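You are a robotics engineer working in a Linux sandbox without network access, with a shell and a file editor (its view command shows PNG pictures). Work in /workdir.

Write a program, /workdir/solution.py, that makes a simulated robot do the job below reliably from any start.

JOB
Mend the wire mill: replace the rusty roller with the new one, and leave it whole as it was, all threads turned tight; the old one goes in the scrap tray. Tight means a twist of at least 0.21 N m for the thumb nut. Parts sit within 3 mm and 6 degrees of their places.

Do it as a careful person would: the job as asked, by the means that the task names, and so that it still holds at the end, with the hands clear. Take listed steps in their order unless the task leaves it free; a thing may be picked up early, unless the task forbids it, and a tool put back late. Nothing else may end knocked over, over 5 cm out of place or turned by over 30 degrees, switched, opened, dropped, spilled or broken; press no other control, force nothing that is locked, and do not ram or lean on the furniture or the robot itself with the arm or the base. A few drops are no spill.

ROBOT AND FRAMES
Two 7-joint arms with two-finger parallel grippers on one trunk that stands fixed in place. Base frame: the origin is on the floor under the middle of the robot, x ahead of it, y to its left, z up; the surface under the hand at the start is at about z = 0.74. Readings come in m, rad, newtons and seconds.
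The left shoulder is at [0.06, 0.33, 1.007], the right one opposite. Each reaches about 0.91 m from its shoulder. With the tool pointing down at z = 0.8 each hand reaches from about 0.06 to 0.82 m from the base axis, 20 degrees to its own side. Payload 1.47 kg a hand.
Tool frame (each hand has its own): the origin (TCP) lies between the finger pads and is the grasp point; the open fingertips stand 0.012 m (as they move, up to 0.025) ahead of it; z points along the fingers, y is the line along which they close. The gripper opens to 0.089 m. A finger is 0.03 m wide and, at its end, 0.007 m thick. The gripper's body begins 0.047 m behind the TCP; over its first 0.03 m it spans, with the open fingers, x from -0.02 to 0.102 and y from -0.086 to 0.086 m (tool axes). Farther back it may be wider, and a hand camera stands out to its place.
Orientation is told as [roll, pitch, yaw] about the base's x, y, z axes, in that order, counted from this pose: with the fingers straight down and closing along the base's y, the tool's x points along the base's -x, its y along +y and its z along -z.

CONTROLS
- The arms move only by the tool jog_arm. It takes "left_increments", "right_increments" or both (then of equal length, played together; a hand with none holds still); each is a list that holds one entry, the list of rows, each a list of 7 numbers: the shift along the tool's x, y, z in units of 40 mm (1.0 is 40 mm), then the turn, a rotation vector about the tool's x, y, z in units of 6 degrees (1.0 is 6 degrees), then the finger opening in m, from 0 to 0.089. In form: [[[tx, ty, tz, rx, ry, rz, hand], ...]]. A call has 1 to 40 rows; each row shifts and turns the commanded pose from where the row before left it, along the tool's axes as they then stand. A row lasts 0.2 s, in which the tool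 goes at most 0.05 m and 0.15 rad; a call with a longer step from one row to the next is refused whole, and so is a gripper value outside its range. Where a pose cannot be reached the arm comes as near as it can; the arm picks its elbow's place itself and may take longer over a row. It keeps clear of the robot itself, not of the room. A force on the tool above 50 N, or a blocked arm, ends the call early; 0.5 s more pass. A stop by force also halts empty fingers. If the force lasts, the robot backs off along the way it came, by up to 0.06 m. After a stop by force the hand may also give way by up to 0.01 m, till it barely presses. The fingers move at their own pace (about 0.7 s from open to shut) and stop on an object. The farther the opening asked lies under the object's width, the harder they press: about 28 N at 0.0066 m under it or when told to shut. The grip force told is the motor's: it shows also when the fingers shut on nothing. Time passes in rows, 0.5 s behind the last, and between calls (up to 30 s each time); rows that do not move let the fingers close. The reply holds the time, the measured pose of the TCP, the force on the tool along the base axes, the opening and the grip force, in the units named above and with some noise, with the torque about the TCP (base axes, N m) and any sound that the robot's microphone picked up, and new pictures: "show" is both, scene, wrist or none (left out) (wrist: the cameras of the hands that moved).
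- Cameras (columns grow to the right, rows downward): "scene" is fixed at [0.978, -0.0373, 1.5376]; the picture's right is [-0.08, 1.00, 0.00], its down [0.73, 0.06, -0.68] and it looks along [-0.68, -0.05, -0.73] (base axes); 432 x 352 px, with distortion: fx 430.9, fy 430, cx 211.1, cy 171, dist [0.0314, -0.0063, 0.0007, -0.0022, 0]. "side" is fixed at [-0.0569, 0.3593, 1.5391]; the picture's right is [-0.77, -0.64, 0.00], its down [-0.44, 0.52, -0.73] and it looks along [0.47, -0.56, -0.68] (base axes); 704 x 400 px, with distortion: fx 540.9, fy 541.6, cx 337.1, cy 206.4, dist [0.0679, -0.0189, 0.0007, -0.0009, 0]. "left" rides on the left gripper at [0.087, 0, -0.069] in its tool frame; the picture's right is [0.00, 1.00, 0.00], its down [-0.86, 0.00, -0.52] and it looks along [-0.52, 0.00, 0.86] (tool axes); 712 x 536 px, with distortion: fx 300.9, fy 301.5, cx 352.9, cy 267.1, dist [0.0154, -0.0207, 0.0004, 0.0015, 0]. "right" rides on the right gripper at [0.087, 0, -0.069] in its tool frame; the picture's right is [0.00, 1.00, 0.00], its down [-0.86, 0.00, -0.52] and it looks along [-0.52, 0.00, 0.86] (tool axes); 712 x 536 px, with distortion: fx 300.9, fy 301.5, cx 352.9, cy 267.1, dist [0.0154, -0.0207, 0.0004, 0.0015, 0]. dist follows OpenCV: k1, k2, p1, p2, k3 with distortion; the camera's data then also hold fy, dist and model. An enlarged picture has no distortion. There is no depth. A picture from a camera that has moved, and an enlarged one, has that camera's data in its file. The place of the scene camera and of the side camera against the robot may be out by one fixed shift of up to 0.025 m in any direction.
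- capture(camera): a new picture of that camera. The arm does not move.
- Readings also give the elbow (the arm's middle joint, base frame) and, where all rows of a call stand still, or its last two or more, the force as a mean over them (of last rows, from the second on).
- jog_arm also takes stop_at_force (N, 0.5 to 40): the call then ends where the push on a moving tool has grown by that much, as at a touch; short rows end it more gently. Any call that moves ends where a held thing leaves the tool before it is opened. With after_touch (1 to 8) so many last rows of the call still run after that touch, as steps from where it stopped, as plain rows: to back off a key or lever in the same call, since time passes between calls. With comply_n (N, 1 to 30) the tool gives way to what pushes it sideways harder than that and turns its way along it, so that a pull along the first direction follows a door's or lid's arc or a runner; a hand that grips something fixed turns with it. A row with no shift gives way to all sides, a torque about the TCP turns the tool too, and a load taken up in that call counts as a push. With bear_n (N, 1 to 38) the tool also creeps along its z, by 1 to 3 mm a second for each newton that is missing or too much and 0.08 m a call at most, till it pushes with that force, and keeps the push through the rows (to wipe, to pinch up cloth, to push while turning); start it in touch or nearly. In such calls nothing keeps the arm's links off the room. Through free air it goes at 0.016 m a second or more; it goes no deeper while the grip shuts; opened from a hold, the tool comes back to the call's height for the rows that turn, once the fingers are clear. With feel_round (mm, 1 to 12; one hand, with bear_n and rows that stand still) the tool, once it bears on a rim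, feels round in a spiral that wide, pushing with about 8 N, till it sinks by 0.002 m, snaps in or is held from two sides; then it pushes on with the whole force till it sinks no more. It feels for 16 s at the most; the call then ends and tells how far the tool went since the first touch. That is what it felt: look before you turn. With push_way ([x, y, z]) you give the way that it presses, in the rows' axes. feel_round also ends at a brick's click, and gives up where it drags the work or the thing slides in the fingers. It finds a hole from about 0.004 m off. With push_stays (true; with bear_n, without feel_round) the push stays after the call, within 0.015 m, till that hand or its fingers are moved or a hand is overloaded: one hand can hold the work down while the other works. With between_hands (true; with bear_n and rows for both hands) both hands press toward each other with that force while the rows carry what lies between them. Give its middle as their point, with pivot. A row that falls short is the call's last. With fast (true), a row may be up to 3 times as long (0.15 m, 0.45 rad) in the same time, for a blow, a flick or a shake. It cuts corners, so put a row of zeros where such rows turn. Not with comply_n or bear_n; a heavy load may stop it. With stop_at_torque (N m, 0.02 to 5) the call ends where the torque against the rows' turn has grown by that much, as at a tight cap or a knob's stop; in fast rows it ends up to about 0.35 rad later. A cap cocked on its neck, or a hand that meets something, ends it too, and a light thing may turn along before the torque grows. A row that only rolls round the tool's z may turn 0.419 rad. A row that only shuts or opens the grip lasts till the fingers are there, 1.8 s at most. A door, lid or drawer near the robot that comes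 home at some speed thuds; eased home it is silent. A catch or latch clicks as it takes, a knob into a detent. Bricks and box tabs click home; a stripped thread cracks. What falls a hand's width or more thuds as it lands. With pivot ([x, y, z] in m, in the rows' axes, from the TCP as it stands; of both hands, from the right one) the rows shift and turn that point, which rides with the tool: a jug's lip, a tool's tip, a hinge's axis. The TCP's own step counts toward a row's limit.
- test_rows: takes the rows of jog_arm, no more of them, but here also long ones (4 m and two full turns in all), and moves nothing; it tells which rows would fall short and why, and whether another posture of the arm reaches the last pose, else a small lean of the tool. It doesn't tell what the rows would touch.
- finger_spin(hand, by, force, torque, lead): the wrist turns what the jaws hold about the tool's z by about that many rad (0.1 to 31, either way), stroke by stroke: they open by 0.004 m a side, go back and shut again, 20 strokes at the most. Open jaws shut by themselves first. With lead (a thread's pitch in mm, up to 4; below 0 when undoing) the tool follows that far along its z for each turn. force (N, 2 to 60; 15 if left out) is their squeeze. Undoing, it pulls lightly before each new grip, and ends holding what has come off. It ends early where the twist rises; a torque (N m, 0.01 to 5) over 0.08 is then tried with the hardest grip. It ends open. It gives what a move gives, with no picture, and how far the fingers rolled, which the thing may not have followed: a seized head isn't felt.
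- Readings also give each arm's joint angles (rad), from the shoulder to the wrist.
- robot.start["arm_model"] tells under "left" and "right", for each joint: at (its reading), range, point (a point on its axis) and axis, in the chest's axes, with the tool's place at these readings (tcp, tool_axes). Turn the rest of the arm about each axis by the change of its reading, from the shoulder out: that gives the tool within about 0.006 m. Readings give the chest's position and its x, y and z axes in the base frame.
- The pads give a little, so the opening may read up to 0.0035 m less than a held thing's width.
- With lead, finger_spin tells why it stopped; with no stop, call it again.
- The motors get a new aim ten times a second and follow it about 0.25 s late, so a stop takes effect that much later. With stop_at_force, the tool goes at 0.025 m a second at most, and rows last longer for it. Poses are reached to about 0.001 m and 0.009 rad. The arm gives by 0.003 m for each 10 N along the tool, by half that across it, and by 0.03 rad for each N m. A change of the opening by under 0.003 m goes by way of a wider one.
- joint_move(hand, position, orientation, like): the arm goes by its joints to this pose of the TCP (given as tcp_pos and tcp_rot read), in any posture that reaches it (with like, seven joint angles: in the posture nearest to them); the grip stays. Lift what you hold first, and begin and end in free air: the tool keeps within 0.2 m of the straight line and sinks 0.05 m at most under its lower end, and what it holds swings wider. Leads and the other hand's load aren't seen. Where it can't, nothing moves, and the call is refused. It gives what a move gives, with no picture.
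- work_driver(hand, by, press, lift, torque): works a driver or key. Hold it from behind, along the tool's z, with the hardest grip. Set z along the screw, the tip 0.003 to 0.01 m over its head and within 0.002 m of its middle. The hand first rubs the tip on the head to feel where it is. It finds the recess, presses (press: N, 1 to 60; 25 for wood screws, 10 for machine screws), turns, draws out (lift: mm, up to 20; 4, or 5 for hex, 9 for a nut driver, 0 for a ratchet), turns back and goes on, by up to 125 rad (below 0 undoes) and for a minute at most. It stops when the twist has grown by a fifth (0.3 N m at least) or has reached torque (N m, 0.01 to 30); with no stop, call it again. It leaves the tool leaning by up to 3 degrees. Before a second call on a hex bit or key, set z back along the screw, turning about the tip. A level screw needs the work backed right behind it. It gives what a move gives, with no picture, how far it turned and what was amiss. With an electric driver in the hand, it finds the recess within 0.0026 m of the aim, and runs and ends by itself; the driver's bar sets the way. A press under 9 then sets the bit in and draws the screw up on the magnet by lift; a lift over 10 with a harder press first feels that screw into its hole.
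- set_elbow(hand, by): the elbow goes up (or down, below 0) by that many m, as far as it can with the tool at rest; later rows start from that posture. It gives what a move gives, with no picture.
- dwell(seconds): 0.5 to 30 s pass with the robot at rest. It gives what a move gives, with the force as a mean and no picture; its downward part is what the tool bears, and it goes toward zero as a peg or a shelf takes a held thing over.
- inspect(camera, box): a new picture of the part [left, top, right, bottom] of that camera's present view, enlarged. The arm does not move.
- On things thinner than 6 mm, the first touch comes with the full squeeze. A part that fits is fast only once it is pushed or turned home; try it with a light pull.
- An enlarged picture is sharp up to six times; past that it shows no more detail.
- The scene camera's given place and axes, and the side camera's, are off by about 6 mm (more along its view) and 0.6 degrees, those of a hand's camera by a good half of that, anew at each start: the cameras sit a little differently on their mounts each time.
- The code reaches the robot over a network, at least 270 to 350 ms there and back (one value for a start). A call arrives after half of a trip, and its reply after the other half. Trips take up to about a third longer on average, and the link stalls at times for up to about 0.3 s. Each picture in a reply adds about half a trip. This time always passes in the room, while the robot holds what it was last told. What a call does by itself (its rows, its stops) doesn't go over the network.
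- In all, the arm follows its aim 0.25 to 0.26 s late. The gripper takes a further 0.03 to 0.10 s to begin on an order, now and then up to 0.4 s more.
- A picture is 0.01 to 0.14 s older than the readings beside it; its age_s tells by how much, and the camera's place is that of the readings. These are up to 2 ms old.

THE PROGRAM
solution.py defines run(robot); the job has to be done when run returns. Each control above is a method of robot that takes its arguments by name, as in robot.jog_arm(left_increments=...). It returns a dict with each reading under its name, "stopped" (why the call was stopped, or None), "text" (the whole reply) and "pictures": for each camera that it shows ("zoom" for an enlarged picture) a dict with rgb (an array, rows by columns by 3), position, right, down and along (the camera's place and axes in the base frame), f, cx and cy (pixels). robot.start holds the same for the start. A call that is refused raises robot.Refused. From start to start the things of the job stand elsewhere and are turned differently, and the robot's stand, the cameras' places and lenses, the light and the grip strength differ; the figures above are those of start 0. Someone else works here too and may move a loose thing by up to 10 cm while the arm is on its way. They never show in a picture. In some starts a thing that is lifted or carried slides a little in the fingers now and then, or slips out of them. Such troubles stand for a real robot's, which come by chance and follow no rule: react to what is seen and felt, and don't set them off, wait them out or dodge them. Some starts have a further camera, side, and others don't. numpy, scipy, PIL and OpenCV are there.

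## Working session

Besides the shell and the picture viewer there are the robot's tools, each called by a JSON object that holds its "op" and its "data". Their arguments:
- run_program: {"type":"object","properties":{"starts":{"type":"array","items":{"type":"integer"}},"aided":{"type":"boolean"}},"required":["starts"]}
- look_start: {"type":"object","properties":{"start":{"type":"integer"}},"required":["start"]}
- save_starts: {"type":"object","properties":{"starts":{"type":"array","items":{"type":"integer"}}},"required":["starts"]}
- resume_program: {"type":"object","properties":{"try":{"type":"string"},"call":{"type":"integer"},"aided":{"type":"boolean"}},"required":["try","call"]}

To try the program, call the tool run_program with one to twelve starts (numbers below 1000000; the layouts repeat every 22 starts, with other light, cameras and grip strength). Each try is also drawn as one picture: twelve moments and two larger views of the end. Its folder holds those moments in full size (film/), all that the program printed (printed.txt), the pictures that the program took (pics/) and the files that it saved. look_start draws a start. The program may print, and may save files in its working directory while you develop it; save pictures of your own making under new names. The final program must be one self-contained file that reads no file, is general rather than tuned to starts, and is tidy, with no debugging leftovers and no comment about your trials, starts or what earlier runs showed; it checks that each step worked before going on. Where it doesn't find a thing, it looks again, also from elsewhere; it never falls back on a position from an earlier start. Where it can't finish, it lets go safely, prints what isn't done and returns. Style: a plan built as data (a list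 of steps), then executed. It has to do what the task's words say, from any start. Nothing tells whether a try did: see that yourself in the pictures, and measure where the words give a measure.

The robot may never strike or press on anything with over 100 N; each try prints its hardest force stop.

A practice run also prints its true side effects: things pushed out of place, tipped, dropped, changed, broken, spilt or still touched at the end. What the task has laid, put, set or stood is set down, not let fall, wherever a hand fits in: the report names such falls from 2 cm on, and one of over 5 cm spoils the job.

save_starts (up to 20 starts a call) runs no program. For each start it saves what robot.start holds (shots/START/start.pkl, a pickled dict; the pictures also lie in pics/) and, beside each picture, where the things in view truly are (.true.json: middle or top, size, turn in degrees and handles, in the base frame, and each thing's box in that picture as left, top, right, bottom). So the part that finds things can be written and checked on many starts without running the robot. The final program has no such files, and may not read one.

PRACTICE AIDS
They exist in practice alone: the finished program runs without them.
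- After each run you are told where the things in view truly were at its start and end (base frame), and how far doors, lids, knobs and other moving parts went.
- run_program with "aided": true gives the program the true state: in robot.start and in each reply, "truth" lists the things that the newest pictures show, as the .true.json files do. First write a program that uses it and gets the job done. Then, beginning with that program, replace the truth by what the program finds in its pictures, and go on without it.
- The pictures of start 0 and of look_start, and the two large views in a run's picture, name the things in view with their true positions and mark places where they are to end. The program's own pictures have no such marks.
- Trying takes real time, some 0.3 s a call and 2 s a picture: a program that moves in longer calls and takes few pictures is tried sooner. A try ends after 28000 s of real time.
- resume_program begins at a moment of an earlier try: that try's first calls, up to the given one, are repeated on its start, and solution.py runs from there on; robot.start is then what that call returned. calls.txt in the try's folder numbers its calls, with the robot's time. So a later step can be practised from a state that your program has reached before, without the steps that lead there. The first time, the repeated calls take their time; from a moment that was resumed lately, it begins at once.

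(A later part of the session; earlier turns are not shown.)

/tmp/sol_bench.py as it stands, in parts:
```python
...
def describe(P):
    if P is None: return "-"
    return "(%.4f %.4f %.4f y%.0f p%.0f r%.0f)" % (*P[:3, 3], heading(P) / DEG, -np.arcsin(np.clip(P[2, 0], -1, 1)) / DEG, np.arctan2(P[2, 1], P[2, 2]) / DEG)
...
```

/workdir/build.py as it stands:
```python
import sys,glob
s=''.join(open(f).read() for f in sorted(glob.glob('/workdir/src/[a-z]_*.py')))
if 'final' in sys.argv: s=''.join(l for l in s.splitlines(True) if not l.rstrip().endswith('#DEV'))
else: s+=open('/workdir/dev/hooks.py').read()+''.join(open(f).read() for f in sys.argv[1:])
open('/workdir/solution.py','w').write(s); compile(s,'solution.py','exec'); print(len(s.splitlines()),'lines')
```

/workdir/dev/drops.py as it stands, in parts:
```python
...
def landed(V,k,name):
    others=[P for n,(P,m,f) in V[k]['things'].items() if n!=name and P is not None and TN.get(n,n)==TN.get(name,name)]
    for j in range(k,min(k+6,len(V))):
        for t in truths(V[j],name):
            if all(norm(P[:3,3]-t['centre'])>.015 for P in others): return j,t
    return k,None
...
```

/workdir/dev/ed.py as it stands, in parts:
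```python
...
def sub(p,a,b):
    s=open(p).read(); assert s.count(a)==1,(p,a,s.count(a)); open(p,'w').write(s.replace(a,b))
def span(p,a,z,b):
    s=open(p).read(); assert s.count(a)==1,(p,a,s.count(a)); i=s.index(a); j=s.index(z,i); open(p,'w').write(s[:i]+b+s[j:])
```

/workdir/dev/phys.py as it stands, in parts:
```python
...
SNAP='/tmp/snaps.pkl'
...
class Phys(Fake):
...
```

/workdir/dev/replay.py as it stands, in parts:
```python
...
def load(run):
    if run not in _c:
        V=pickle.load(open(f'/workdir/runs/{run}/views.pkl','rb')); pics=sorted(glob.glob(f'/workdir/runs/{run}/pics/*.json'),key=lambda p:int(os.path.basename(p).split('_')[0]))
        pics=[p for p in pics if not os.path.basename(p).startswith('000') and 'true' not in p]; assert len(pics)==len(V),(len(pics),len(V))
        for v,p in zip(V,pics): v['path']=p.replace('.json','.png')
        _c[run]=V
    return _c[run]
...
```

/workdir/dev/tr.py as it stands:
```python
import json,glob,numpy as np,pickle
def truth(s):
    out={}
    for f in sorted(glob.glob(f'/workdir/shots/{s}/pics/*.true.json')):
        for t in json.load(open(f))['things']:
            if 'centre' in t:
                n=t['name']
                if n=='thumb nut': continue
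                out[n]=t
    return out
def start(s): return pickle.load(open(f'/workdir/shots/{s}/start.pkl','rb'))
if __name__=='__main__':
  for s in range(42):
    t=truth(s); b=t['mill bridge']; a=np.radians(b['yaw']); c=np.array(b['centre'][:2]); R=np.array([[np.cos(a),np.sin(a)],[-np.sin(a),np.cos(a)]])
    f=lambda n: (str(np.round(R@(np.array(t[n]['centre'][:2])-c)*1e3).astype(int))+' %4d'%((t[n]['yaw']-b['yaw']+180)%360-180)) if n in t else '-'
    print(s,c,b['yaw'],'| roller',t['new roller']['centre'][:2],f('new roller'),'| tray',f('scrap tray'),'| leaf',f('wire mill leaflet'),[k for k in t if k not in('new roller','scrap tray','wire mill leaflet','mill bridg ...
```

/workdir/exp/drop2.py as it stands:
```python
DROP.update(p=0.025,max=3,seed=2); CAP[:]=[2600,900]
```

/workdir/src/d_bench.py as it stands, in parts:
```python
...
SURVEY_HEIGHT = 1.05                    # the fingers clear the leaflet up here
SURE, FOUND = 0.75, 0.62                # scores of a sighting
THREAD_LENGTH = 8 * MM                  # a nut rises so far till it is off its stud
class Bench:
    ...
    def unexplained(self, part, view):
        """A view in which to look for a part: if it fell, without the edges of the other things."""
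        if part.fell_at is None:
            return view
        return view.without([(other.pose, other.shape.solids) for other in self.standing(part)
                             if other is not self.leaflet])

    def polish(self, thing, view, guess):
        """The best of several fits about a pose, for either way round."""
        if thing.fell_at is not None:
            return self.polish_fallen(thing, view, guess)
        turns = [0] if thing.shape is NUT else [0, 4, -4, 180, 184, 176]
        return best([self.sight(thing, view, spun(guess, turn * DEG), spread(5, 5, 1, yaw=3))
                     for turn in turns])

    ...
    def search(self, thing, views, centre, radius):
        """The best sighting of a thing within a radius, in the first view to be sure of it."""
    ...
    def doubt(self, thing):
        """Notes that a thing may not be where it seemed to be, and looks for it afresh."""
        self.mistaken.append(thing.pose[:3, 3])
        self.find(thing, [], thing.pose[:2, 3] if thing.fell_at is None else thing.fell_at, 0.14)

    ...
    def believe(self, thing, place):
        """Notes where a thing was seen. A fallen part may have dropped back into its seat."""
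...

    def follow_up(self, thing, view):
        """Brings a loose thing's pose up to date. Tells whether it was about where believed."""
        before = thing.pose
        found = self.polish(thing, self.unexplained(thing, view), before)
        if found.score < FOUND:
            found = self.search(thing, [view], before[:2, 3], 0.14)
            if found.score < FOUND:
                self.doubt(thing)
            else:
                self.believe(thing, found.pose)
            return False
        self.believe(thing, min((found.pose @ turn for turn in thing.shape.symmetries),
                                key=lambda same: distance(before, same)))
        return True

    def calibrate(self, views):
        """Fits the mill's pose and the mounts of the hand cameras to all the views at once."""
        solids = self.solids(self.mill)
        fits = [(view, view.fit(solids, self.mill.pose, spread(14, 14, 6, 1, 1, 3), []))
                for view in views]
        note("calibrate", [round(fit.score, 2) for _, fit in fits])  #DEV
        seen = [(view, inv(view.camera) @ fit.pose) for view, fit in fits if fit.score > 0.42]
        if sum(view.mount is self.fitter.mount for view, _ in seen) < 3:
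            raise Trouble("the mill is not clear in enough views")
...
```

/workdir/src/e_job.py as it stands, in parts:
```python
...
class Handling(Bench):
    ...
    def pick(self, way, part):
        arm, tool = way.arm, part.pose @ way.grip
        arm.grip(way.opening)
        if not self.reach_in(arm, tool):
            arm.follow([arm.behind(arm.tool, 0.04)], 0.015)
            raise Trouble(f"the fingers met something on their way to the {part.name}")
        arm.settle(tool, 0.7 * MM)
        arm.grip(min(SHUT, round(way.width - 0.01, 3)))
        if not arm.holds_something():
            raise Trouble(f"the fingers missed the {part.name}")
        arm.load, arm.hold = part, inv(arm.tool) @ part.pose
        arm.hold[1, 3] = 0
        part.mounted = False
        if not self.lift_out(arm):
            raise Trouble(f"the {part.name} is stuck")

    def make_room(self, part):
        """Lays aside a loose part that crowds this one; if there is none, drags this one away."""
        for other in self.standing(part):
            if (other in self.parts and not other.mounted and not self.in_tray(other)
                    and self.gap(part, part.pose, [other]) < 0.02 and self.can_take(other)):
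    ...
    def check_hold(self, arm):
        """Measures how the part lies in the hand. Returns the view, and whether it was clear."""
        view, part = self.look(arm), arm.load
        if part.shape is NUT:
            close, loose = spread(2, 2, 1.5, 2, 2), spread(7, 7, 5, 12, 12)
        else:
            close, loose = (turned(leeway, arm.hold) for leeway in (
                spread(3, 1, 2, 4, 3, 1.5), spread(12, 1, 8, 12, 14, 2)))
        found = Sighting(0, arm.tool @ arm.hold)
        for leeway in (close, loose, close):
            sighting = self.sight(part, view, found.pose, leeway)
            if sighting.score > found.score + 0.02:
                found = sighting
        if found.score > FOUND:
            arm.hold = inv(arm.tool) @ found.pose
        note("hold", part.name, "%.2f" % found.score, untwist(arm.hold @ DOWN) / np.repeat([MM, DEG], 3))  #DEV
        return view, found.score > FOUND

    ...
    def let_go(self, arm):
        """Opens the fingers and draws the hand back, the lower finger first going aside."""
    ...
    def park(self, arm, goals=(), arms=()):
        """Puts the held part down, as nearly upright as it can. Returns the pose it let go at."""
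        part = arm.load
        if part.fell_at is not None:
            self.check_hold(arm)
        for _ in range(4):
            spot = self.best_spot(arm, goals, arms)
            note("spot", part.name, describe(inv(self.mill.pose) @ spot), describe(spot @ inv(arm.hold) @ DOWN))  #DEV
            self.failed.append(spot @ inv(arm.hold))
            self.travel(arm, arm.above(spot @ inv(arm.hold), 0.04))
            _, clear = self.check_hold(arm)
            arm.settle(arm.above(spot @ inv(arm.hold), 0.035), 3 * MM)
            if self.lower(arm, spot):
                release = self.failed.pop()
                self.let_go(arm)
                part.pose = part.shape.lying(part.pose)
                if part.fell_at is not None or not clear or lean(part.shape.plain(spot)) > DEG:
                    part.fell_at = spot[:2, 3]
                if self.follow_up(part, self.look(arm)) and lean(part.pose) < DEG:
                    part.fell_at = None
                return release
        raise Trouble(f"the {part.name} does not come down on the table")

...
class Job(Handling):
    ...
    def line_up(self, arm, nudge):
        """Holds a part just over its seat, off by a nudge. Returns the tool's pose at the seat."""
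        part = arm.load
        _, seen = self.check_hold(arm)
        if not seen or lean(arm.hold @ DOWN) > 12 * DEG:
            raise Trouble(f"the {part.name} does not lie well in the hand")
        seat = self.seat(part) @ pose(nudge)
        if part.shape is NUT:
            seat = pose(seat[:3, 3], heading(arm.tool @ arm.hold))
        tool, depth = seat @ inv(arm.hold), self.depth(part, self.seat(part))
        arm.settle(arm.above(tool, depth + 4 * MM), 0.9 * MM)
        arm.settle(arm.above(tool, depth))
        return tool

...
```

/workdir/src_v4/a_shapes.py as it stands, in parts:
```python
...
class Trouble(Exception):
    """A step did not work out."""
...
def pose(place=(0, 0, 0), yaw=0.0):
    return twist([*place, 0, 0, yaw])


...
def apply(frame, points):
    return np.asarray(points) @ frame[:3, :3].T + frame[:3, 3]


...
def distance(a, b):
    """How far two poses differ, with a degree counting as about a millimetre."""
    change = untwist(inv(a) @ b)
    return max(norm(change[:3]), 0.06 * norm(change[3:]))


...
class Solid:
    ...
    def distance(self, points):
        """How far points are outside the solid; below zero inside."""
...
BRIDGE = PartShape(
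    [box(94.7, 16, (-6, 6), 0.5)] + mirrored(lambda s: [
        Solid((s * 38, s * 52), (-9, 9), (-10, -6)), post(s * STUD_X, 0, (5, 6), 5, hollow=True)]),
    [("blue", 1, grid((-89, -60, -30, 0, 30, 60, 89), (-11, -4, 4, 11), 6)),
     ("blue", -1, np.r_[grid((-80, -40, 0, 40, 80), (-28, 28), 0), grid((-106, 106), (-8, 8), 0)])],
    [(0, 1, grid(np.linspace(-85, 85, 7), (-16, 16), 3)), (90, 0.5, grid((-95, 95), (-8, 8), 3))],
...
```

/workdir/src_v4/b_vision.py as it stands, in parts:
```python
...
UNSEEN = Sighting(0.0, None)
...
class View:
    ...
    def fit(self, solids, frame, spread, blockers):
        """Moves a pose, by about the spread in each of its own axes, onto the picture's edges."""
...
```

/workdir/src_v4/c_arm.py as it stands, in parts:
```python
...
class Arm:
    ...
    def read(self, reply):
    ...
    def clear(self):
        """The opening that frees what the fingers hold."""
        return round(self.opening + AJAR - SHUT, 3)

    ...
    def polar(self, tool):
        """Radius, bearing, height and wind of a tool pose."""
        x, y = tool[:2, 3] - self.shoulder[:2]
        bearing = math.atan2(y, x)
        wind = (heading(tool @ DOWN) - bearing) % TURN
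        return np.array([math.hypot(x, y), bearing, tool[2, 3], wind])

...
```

View /workdir/v/a.png

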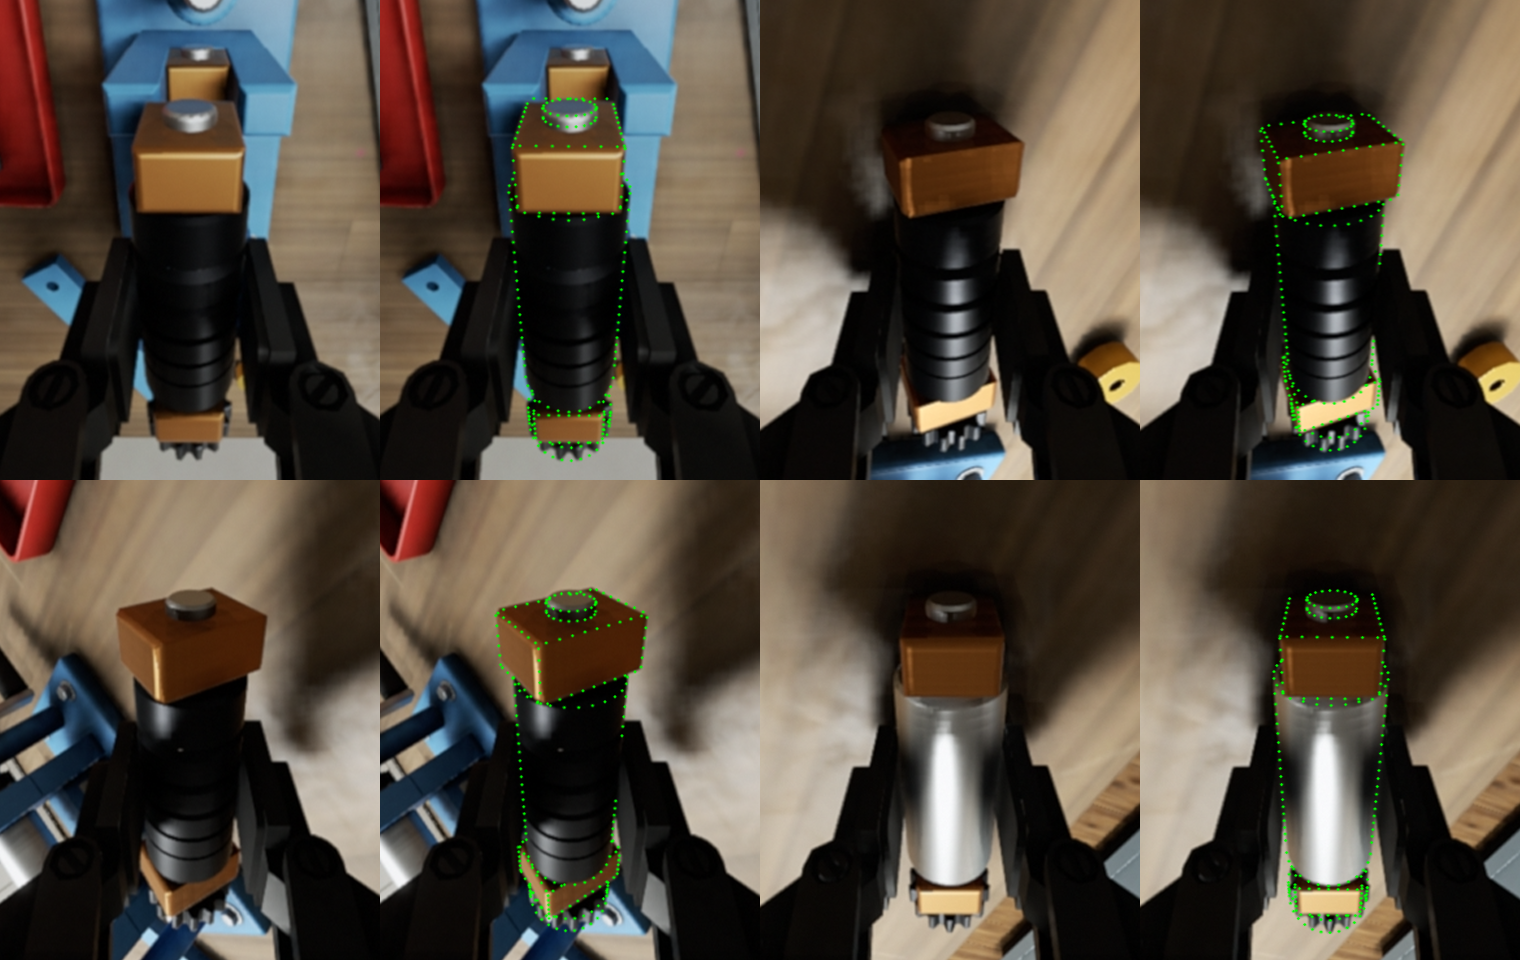

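```bash
cd /workdir && cat > /tmp/e4.py <<'EOF'
exec(open('/workdir/dev/ed.py').read())
sub(D,'SURE, FOUND = 0.75, 0.62                # scores of a sighting','CERTAIN, SURE, FOUND, FAINT = 0.85, 0.75, 0.62, 0.53    # scores of a sighting')
span(D,'    def follow_up(self','    def calibrate','''    def follow_up(self, thing, view):
        """Brings a loose thing's pose up to date. Tells whether it was about where believed."""
        before = thing.pose
        near = self.polish(thing, self.unexplained(thing, view), before)
        far = self.search(thing, [view], before[:2, 3], 0.14) if near.score < CERTAIN else UNSEEN
        if near.score > max(FOUND, far.score - 0.1):
            self.believe(thing, min((near.pose @ turn for turn in thing.shape.symmetries),
                                    key=lambda same: distance(before, same)))
            return True
        if far.score > FOUND:
            self.believe(thing, far.pose)
        else:
            self.doubt(thing)
        return False

''')
sub(J,'''        arm.hold[1, 3] = 0
        part.mounted = False
''','''        arm.hold[1, 3] = 0
        # The bridge is so long that the fingers still find an end of it after it has been moved.
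        if (part.shape is BRIDGE and not part.mounted and part.fell_at is None
                and self.check_hold(arm)[1] < CERTAIN):
            self.let_go(arm)
            part.fell_at = part.pose[:2, 3]
            raise Trouble("the bridge is not gripped by its middle")
        part.mounted = False
''')
sub(J,'Returns the view, and whether it was clear."""','Returns the view and the score of the fit."""')
sub(J,'''        if found.score > FOUND:
            arm.hold = inv''','''        if found.score > FAINT:
            arm.hold = inv''')
sub(J,'return view, found.score > FOUND','return view, found.score')
sub(J,'_, clear = self.check_hold(arm)','_, score = self.check_hold(arm)')
sub(J,'or not clear or lean','or score < FOUND or lean')
sub(J,'''        _, seen = self.check_hold(arm)
        if not seen or lean''','''        _, score = self.check_hold(arm)
        if score < FAINT or lean''')
EOF
python3 /tmp/e4.py; python3 build.py; grep -n "0\.5\b" src/d_bench.py src/e_job.py | grep -i score; awk 'length>100 && !/#DEV$/' src/*.py; ls /tmp/snaps.pkl* ; time dev/pb.sh 0 40; grep -v " ok " /tmp/p.log
```

```text
2200 lines
src/e_job.py:421:        if (score < 0.5 or norm(found[:3, 3] - seat[:3, 3]) > 3 * MM
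src/e_job.py:524:        if min(found.score, tray.score) < 0.5:
/tmp/snaps.pkla
/tmp/snaps.pklb
     37       37 "/workdir/dev/phys.py",     111 "solution.py",      37 (most      37 CRASH       2 floor       1 held      37 job.get_ready(part.name);      37 leaf() 
         ~~~~~~~~~~~~~^^^^^^^^^^^
         ~~~~~~~~~~~~~^^^^^^^^^^^
         ~~~~~~~~~~~~~^^^^^^^^^^^
         ~~~~~~~~~~~~~^^^^^^^^^^^
         ~~~~~~~~~~~~~^^^^^^^^^^^
         ~~~~~~~~~~~~~^^^^^^^^^^^
         ~~~~~~~~~~~~~^^^^^^^^^^^
         ~~~~~~~~~~~~~^^^^^^^^^^^
         ~~~~~~~~~~~~~^^^^^^^^^^^
         ~~~~~~~~~~~~~^^^^^^^^^^^
         ~~~~~~~~~~~~~^^^^^^^^^^^
         ~~~~~~~~~~~~~^^^^^^^^^^^
         ~~~~~~~~~~~~~^^^^^^^^^^^
         ~~~~~~~~~~~~~^^^^^^^^^^^
         ~~~~~~~~~~~~~^^^^^^^^^^^
         ~~~~~~~~~~~~~^^^^^^^^^^^
         ~~~~~~~~~~~~~^^^^^^^^^^^
         ~~~~~~~~~~~~~^^^^^^^^^^^
         ~~~~~~~~~~~~~^^^^^^^^^^^
         ~~~~~~~~~~~~~^^^^^^^^^^^
         ~~~~~~~~~~~~~^^^^^^^^^^^
         ~~~~~~~~~~~~~^^^^^^^^^^^
         ~~~~~~~~~~~~~^^^^^^^^^^^
         ~~~~~~~~~~~~~^^^^^^^^^^^
         ~~~~~~~~~~~~~^^^^^^^^^^^
         ~~~~~~~~~~~~~^^^^^^^^^^^
         ~~~~~~~~~~~~~^^^^^^^^^^^
         ~~~~~~~~~~~~~^^^^^^^^^^^
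         ~~~~~~~~~~~~~^^^^^^^^^^^
         ~~~~~~~~~~~~~^^^^^^^^^^^
         ~~~~~~~~~~~~~^^^^^^^^^^^
         ~~~~~~~~~~~~~^^^^^^^^^^^
         ~~~~~~~~~~~~~^^^^^^^^^^^
         ~~~~~~~~~~~~~^^^^^^^^^^^
         ~~~~~~~~~~~~~^^^^^^^^^^^
         ~~~~~~~~~~~~~^^^^^^^^^^^
         ~~~~~~~~~~~~~^^^^^^^^^^^
    try: job.get_ready(part.name); finish(); res='ok'; break
    try: job.get_ready(part.name); finish(); res='ok'; break
    try: job.get_ready(part.name); finish(); res='ok'; break
    try: job.get_ready(part.name); finish(); res='ok'; break
    try: job.get_ready(part.name); finish(); res='ok'; break
    try: job.get_ready(part.name); finish(); res='ok'; break
    try: job.get_ready(part.name); finish(); res='ok'; break
    try: job.get_ready(part.name); finish(); res='ok'; break
    try: job.get_ready(part.name); finish(); res='ok'; break
    try: job.get_ready(part.name); finish(); res='ok'; break
    try: job.get_ready(part.name); finish(); res='ok'; break
    try: job.get_ready(part.name); finish(); res='ok'; break
    try: job.get_ready(part.name); finish(); res='ok'; break
    try: job.get_ready(part.name); finish(); res='ok'; break
    try: job.get_ready(part.name); finish(); res='ok'; break
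    try: job.get_ready(part.name); finish(); res='ok'; break
    try: job.get_ready(part.name); finish(); res='ok'; break
    try: job.get_ready(part.name); finish(); res='ok'; break
    try: job.get_ready(part.name); finish(); res='ok'; break
    try: job.get_ready(part.name); finish(); res='ok'; break
    try: job.get_ready(part.name); finish(); res='ok'; break
    try: job.get_ready(part.name); finish(); res='ok'; break
    try: job.get_ready(part.name); finish(); res='ok'; break
    try: job.get_ready(part.name); finish(); res='ok'; break
    try: job.get_ready(part.name); finish(); res='ok'; break
    try: job.get_ready(part.name); finish(); res='ok'; break
    try: job.get_ready(part.name); finish(); res='ok'; break
    try: job.get_ready(part.name); finish(); res='ok'; break
    try: job.get_ready(part.name); finish(); res='ok'; break
    try: job.get_ready(part.name); finish(); res='ok'; break
    try: job.get_ready(part.name); finish(); res='ok'; break
    try: job.get_ready(part.name); finish(); res='ok'; break
    try: job.get_ready(part.name); finish(); res='ok'; break
    try: job.get_ready(part.name); finish(); res='ok'; break
    try: job.get_ready(part.name); finish(); res='ok'; break
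    try: job.get_ready(part.name); finish(); res='ok'; break
    try: job.get_ready(part.name); finish(); res='ok'; break
  File "/workdir/dev/phys.py", line 161, in test
  File "/workdir/dev/phys.py", line 161, in test
  File "/workdir/dev/phys.py", line 161, in test
  File "/workdir/dev/phys.py", line 161, in test
  File "/workdir/dev/phys.py", line 161, in test
  File "/workdir/dev/phys.py", line 161, in test
  File "/workdir/dev/phys.py", line 161, in test
  File "/workdir/dev/phys.py", line 161, in test
  File "/workdir/dev/phys.py", line 161, in test
  File "/workdir/dev/phys.py", line 161, in test
  File "/workdir/dev/phys.py", line 161, in test
  File "/workdir/dev/phys.py", line 161, in test
  File "/workdir/dev/phys.py", line 161, in test
  File "/workdir/dev/phys.py", line 161, in test
  File "/workdir/dev/phys.py", line 161, in test
  File "/workdir/dev/phys.py", line 161, in test
  File "/workdir/dev/phys.py", line 161, in test
  File "/workdir/dev/phys.py", line 161, in test
  File "/workdir/dev/phys.py", line 161, in test
  File "/workdir/dev/phys.py", line 161, in test
  File "/workdir/dev/phys.py", line 161, in test
  File "/workdir/dev/phys.py", line 161, in test
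  File "/workdir/dev/phys.py", line 161, in test
  File "/workdir/dev/phys.py", line 161, in test
  File "/workdir/dev/phys.py", line 161, in test
  File "/workdir/dev/phys.py", line 161, in test
  File "/workdir/dev/phys.py", line 161, in test
  File "/workdir/dev/phys.py", line 161, in test
  File "/workdir/dev/phys.py", line 161, in test
  File "/workdir/dev/phys.py", line 161, in test
  File "/workdir/dev/phys.py", line 161, in test
  File "/workdir/dev/phys.py", line 161, in test
  File "/workdir/dev/phys.py", line 161, in test
  File "/workdir/dev/phys.py", line 161, in test
  File "/workdir/dev/phys.py", line 161, in test
  File "/workdir/dev/phys.py", line 161, in test
  File "/workdir/dev/phys.py", line 161, in test
  File "solution.py", line 1204, in find
  File "solution.py", line 1204, in find
  File "solution.py", line 1204, in find
  File "solution.py", line 1204, in find
  File "solution.py", line 1204, in find
  File "solution.py", line 1204, in find
  File "solution.py", line 1204, in find
  File "solution.py", line 1204, in find
  File "solution.py", line 1204, in find
  File "solution.py", line 1204, in find
  File "solution.py", line 1204, in find
  File "solution.py", line 1204, in find
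  File "solution.py", line 1204, in find
  File "solution.py", line 1204, in find
  File "solution.py", line 1204, in find
  File "solution.py", line 1204, in find
  File "solution.py", line 1204, in find
  File "solution.py", line 1204, in find
  File "solution.py", line 1204, in find
  File "solution.py", line 1204, in find
  File "solution.py", line 1204, in find
  File "solution.py", line 1204, in find
  File "solution.py", line 1204, in find
  File "solution.py", line 1204, in find
  File "solution.py", line 1204, in find
  File "solution.py", line 1204, in find
  File "solution.py", line 1204, in find
  File "solution.py", line 1204, in find
  File "solution.py", line 1204, in find
  File "solution.py", line 1204, in find
  File "solution.py", line 1204, in find
  File "solution.py", line 1204, in find
  File "solution.py", line 1204, in find
  File "solution.py", line 1204, in find
  File "solution.py", line 1204, in find
  File "solution.py", line 1204, in find
  File "solution.py", line 1204, in find
  File "solution.py", line 1225, in keep_track
  File "solution.py", line 1225, in keep_track
  File "solution.py", line 1225, in keep_track
  File "solution.py", line 1225, in keep_track
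  File "solution.py", line 1225, in keep_track
  File "solution.py", line 1225, in keep_track
  File "solution.py", line 1225, in keep_track
  File "solution.py", line 1225, in keep_track
  File "solution.py", line 1225, in keep_track
  File "solution.py", line 1225, in keep_track
  File "solution.py", line 1225, in keep_track
  File "solution.py", line 1225, in keep_track
  File "solution.py", line 1225, in keep_track
  File "solution.py", line 1225, in keep_track
  File "solution.py", line 1225, in keep_track
  File "solution.py", line 1225, in keep_track
  File "solution.py", line 1225, in keep_track
  File "solution.py", line 1225, in keep_track
  File "solution.py", line 1225, in keep_track
  File "solution.py", line 1225, in keep_track
  File "solution.py", line 1225, in keep_track
  File "solution.py", line 1225, in keep_track
  File "solution.py", line 1225, in keep_track
  File "solution.py", line 1225, in keep_track
  File "solution.py", line 1225, in keep_track
  File "solution.py", line 1225, in keep_track
  File "solution.py", line 1225, in keep_track
  File "solution.py", line 1225, in keep_track
  File "solution.py", line 1225, in keep_track
  File "solution.py", line 1225, in keep_track
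  File "solution.py", line 1225, in keep_track
  File "solution.py", line 1225, in keep_track
  File "solution.py", line 1225, in keep_track
  File "solution.py", line 1225, in keep_track
  File "solution.py", line 1225, in keep_track
  File "solution.py", line 1225, in keep_track
  File "solution.py", line 1225, in keep_track
  File "solution.py", line 1816, in get_ready
  File "solution.py", line 1816, in get_ready
  File "solution.py", line 1816, in get_ready
  File "solution.py", line 1816, in get_ready
  File "solution.py", line 1816, in get_ready
  File "solution.py", line 1816, in get_ready
  File "solution.py", line 1816, in get_ready
  File "solution.py", line 1816, in get_ready
  File "solution.py", line 1816, in get_ready
  File "solution.py", line 1816, in get_ready
  File "solution.py", line 1816, in get_ready
  File "solution.py", line 1816, in get_ready
  File "solution.py", line 1816, in get_ready
  File "solution.py", line 1816, in get_ready
  File "solution.py", line 1816, in get_ready
  File "solution.py", line 1816, in get_ready
  File "solution.py", line 1816, in get_ready
  File "solution.py", line 1816, in get_ready
  File "solution.py", line 1816, in get_ready
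  File "solution.py", line 1816, in get_ready
  File "solution.py", line 1816, in get_ready
  File "solution.py", line 1816, in get_ready
  File "solution.py", line 1816, in get_ready
  File "solution.py", line 1816, in get_ready
  File "solution.py", line 1816, in get_ready
  File "solution.py", line 1816, in get_ready
  File "solution.py", line 1816, in get_ready
  File "solution.py", line 1816, in get_ready
  File "solution.py", line 1816, in get_ready
  File "solution.py", line 1816, in get_ready
  File "solution.py", line 1816, in get_ready
  File "solution.py", line 1816, in get_ready
  File "solution.py", line 1816, in get_ready
  File "solution.py", line 1816, in get_ready
  File "solution.py", line 1816, in get_ready
  File "solution.py", line 1816, in get_ready
  File "solution.py", line 1816, in get_ready
0 CRASH L15 s9 crank-s (  76   -2 148) lean   0 t 9 parks 0 drags 0 hard 1 cpu 1
Traceback (most recent call last):
Traceback (most recent call last):
Traceback (most recent call last):
Traceback (most recent call last):
Traceback (most recent call last):
Traceback (most recent call last):
Traceback (most recent call last):
Traceback (most recent call last):
Traceback (most recent call last):
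Traceback (most recent call last):
Traceback (most recent call last):
Traceback (most recent call last):
Traceback (most recent call last):
Traceback (most recent call last):
Traceback (most recent call last):
Traceback (most recent call last):
Traceback (most recent call last):
Traceback (most recent call last):
Traceback (most recent call last):
Traceback (most recent call last):
Traceback (most recent call last):
Traceback (most recent call last):
Traceback (most recent call last):
Traceback (most recent call last):
Traceback (most recent call last):
Traceback (most recent call last):
Traceback (most recent call last):
Traceback (most recent call last):
Traceback (most recent call last):
Traceback (most recent call last):
Traceback (most recent call last):
Traceback (most recent call last):
Traceback (most recent call last):
Traceback (most recent call last):
Traceback (most recent call last):
Traceback (most recent call last):
Traceback (most recent call last):
TypeError: leaf() takes 2 positional arguments but 4 were given
TypeError: leaf() takes 2 positional arguments but 4 were given
TypeError: leaf() takes 2 positional arguments but 4 were given
TypeError: leaf() takes 2 positional arguments but 4 were given
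TypeError: leaf() takes 2 positional arguments but 4 were given
TypeError: leaf() takes 2 positional arguments but 4 were given
TypeError: leaf() takes 2 positional arguments but 4 were given
TypeError: leaf() takes 2 positional arguments but 4 were given
TypeError: leaf() takes 2 positional arguments but 4 were given
TypeError: leaf() takes 2 positional arguments but 4 were given
TypeError: leaf() takes 2 positional arguments but 4 were given
TypeError: leaf() takes 2 positional arguments but 4 were given
TypeError: leaf() takes 2 positional arguments but 4 were given
TypeError: leaf() takes 2 positional arguments but 4 were given
TypeError: leaf() takes 2 positional arguments but 4 were given
TypeError: leaf() takes 2 positional arguments but 4 were given
TypeError: leaf() takes 2 positional arguments but 4 were given
TypeError: leaf() takes 2 positional arguments but 4 were given
TypeError: leaf() takes 2 positional arguments but 4 were given
TypeError: leaf() takes 2 positional arguments but 4 were given
TypeError: leaf() takes 2 positional arguments but 4 were given
TypeError: leaf() takes 2 positional arguments but 4 were given
TypeError: leaf() takes 2 positional arguments but 4 were given
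TypeError: leaf() takes 2 positional arguments but 4 were given
TypeError: leaf() takes 2 positional arguments but 4 were given
TypeError: leaf() takes 2 positional arguments but 4 were given
TypeError: leaf() takes 2 positional arguments but 4 were given
TypeError: leaf() takes 2 positional arguments but 4 were given
TypeError: leaf() takes 2 positional arguments but 4 were given
TypeError: leaf() takes 2 positional arguments but 4 were given
TypeError: leaf() takes 2 positional arguments but 4 were given
TypeError: leaf() takes 2 positional arguments but 4 were given
TypeError: leaf() takes 2 positional arguments but 4 were given
TypeError: leaf() takes 2 positional arguments but 4 were given
TypeError: leaf() takes 2 positional arguments but 4 were given
TypeError: leaf() takes 2 positional arguments but 4 were given
TypeError: leaf() takes 2 positional arguments but 4 were given
1 CRASH L20 s6 new rol (-187  -70  15) lean   0 t 8 parks 0 drags 0 hard 4 cpu 1
2 CRASH L15 s6 new rol (  -1    1  75) lean   0 t 8 parks 0 drags 0 hard 3 cpu 1
3 CRASH L15 s1 crank-s ( -89   62  16) lean  90 t 12 parks 0 drags 0 hard 4 cpu 1
4 CRASH L11 s3 bridge ( -76 -132  10) lean   0 t 9 parks 0 drags 0 hard 4 cpu 1
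5 CRASH L7 s10 other n (-183   62   6) lean 180 t 9 parks 0 drags 0 hard 4 cpu 1
6 CRASH L18 s9 crank-s ( -26   96  11) lean   0 t 10 parks 0 drags 0 hard 3 cpu 1
7 floor L19 s9 crank-s ( 174   63 -43320) lean  90 t 0 parks 0 drags 0 hard 0 cpu 0
8 CRASH L11 s1 crank-s (  52 -114  16) lean  90 t 18 parks 0 drags 0 hard 3 cpu 2
9 CRASH L18 s5 rusty r (  16  -69  15) lean   0 t 7 parks 0 drags 0 hard 1 cpu 1
10 CRASH L13 s3 bridge (  -5 -110  10) lean   0 t 10 parks 0 drags 0 hard 4 cpu 1
11 CRASH L4 s10 other n (-124   -4   6) lean 180 t 11 parks 0 drags 0 hard 3 cpu 1
12 CRASH L5 s7 grooved (  -2 -103  15) lean   0 t 8 parks 0 drags 0 hard 4 cpu 1
13 CRASH L17 s9 crank-s (  76  -84   6) lean 180 t 10 parks 0 drags 0 hard 1 cpu 1
14 CRASH L6 s4 grooved (-261   53  15) lean   0 t 9 parks 0 drags 0 hard 4 cpu 1
15 CRASH L19 s7 grooved ( -79  -89  18) lean   3 t 16 parks 0 drags 0 hard 3 cpu 3
16 floor L3 s1 crank-s (-446 -114 -1432) lean 111 t 0 parks 0 drags 0 hard 0 cpu 0
17 CRASH L11 s6 new rol (-197  -42  15) lean   0 t 7 parks 0 drags 0 hard 3 cpu 1
18 CRASH L17 s9 crank-s (  81  -69  11) lean   0 t 9 parks 0 drags 0 hard 4 cpu 1
19 CRASH L5 s3 bridge (-123  130  10) lean   0 t 7 parks 0 drags 0 hard 4 cpu 1
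20 CRASH L17 s9 crank-s (  72  -99  11) lean   0 t 9 parks 0 drags 0 hard 4 cpu 1
21 CRASH L12 s9 crank-s (  82 -107   6) lean 180 t 16 parks 0 drags 0 hard 3 cpu 2
22 CRASH L13 s2 other n (  -2   88  11) lean   0 t 18 parks 0 drags 0 hard 3 cpu 2
23 CRASH L0 s8 bridge (  11  -55  81) lean  49 t 9 parks 0 drags 0 hard 3 cpu 1
24 CRASH L16 s6 new rol (-201  -65  15) lean   0 t 17 parks 0 drags 0 hard 3 cpu 3
25 CRASH L1 s3 bridge (  -7  -73  16) lean  90 t 8 parks 0 drags 0 hard 3 cpu 1
26 CRASH L17 s2 other n ( -42 -124   6) lean 180 t 12 parks 0 drags 0 hard 3 cpu 1
27 CRASH L0 s1 crank-s ( 195   64  11) lean   0 t 12 parks 0 drags 0 hard 4 cpu 1
28 CRASH L7 s9 crank-s ( 101 -110  11) lean   0 t 18 parks 0 drags 0 hard 3 cpu 2
29 CRASH L19 s8 bridge (-197   13  10) lean   0 t 17 parks 0 drags 0 hard 3 cpu 2
30 CRASH L4 s4 grooved (  -3    1 124) lean  30 t 6 parks 0 drags 0 hard 1 cpu 1
31 CRASH L3 s4 grooved ( -56  132  15) lean  89 t 6 parks 0 drags 0 hard 1 cpu 1
32 CRASH L17 s6 new rol (-124   13  15) lean   0 t 18 parks 0 drags 0 hard 3 cpu 3
33 CRASH L17 s6 new rol (-164   37  15) lean   0 t 8 parks 0 drags 0 hard 1 cpu 1
34 CRASH L2 s5 rusty r ( 147  -73  36) lean  10 t 10 parks 0 drags 0 hard 3 cpu 2
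35 CRASH L4 s3 bridge (  -9 -117  10) lean   0 t 8 parks 0 drags 0 hard 4 cpu 1
36 CRASH L16 s6 new rol (-164  -40  15) lean   0 t 17 parks 0 drags 0 hard 3 cpu 3
37 CRASH L6 s6 new rol ( -62 -130  15) lean  74 t 7 parks 0 drags 0 hard 4 cpu 1
38 held L10 s7 grooved (  -2    2 123) lean  15 t 0 parks 0 drags 0 hard 0 cpu 0
39 CRASH L21 s6 new rol (-171 -134  15) lean  88 t 11 parks 0 drags 0 hard 4 cpu 2
real	1m5.604s
user	1m18.747s
sys	0m1.040s
```

```bash
cd /workdir && grep -n "def leaf" dev/fake.py && sed -i 's/def leaf(\([a-z]*\),\([a-z]*\))/def leaf(\1,\2,*a)/' dev/fake.py && cat > dev/pb.sh <<'EOF'
#!/bin/bash
# usage: pb.sh from to
export OMP_NUM_THREADS=1; cd /workdir
FK=/tmp/fk python3 dev/phys.py "range($1,$2,2)" > /tmp/pa.log 2>/tmp/pa.err &
FK=/tmp/fk2 python3 dev/phys.py "range($1+1,$2,2)" > /tmp/pb.log 2>/tmp/pb.err; wait
sort -n /tmp/pa.log /tmp/pb.log > /tmp/p.log
awk '{print $2}' /tmp/p.log | sort | uniq -c | tr '\n' ' '; echo; tail -n 4 /tmp/pa.err
EOF
dev/pb.sh 0 60; grep -v " ok " /tmp/p.log | head -12 | cut -c1-200
```

```text
74:def leaf(self,views): self.leaflet.pose=F.true['leaflet']
      1 FAIL       2 floor       1 held      56 ok 
7 floor L19 s9 crank-s ( 174   63 -43320) lean  90 t 0 parks 0 drags 0 hard 0 cpu 0
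16 floor L3 s1 crank-s (-446 -114 -1432) lean 111 t 0 parks 0 drags 0 hard 0 cpu 0
38 held L10 s7 grooved (  -2    2 123) lean  15 t 0 parks 0 drags 0 hard 0 cpu 0
54 FAIL L14 s1 crank-s (  44   80  11) lean   0 t 16 parks 0 drags 0 hard 1 cpu 33 no hand could get at the #
```

```bash
cd /workdir && OMP_NUM_THREADS=1 FK=/tmp/fk python3 dev/phys.py "[54]" v 2>&1 | cut -c1-170 | head -14; OMP_NUM_THREADS=1 python3 - <<'EOF'
import sys; sys.argv=['x','[]']
exec(open('/workdir/dev/phys.py').read().split("if __name__=='__main__':\n    if ARGS")[0])
snaps=[x for k in 'ab' for x in pickle.load(open(SNAP+k,'rb'))]; rng=np.random.default_rng(54); snap=snaps[rng.integers(len(snaps))]
F=Phys(snap,54); print('leaflet',describe(inv(F.M)@F.true['leaflet']),'mill',describe(F.M)); 
for a in F.job.arms: print(a.side,a.polar(F.landed).round(3), apply(inv(F.M),a.shoulder).round(3))
print('in leaflet frame',apply(inv(F.true['leaflet']),F.landed[:3,3]).round(3))
EOF
```

```text
  11.7 way crank-side nut None   T (.0436 .0795 .0110 y-83 p-0 r0)
  12.2 TROUBLE no hand could get at the crank-side nut   T (.0436 .0795 .0110 y-83 p-0 r0)
  12.2 way crank-side nut None   T (.0436 .0795 .0110 y-83 p-0 r0)
  12.7 TROUBLE no hand could get at the crank-side nut   T (.0436 .0795 .0110 y-83 p-0 r0)
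  12.7 way crank-side nut None   T (.0436 .0795 .0110 y-83 p-0 r0)
  13.2 TROUBLE no hand could get at the crank-side nut   T (.0436 .0795 .0110 y-83 p-0 r0)
  13.2 way crank-side nut None   T (.0436 .0795 .0110 y-83 p-0 r0)
  13.7 TROUBLE no hand could get at the crank-side nut   T (.0436 .0795 .0110 y-83 p-0 r0)
  13.7 way crank-side nut None   T (.0436 .0795 .0110 y-83 p-0 r0)
  14.2 TROUBLE no hand could get at the crank-side nut   T (.0436 .0795 .0110 y-83 p-0 r0)
  14.2 way crank-side nut None   T (.0436 .0795 .0110 y-83 p-0 r0)
  14.7 TROUBLE no hand could get at the crank-side nut   T (.0436 .0795 .0110 y-83 p-0 r0)
  14.7 way crank-side nut None   T (.0436 .0795 .0110 y-83 p-0 r0)
  15.2 TROUBLE no hand could get at the crank-side nut   T (.0436 .0795 .0110 y-83 p-0 r0)
leaflet (0.0250 0.1920 0.0000 y-5 p-0 r0) mill (0.6650 0.1410 0.7400 y-45 p0 r0)
left [ 0.711 -0.232  0.751  1.147] [-0.562 -0.294  0.267]
right [0.852 0.622 0.751 0.293] [-0.095 -0.761  0.267]
in leaflet frame [ 0.028 -0.11   0.011]
```

```bash
cd /workdir && timeout 570 dev/pb.sh 60 240; grep -v " ok \| held \| floor " /tmp/p.log | head -12 | cut -c1-220
```

```text
54 FAIL L14 s1 crank-s (  44   80  11) lean   0 t 16 parks 0 drags 0 hard 1 cpu 33 no hand could get at the #
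```

```bash
cd /workdir && pgrep -f phys.py; sleep 45; cat /tmp/pa.log /tmp/pb.log | sort -n > /tmp/p.log; awk '{print $2}' /tmp/p.log | sort | uniq -c | tr '\n' ' '; grep -v " ok \| held \| floor " /tmp/p.log | head -12 | cut -c1-220
```

```text
      1 FAIL       3 held     116 ok 75 FAIL L7 s8 bridge (  10  -74  36) lean  91 t 135 parks 2 drags 2 hard 39 cpu 35 the right arm fell short of its aim
```

```bash
cd /workdir && cat exp/drop1.py; python3 build.py exp/drop2.py
```

```text
DROP.update(p=0.03,max=2,seed=1)
2201 lines
```

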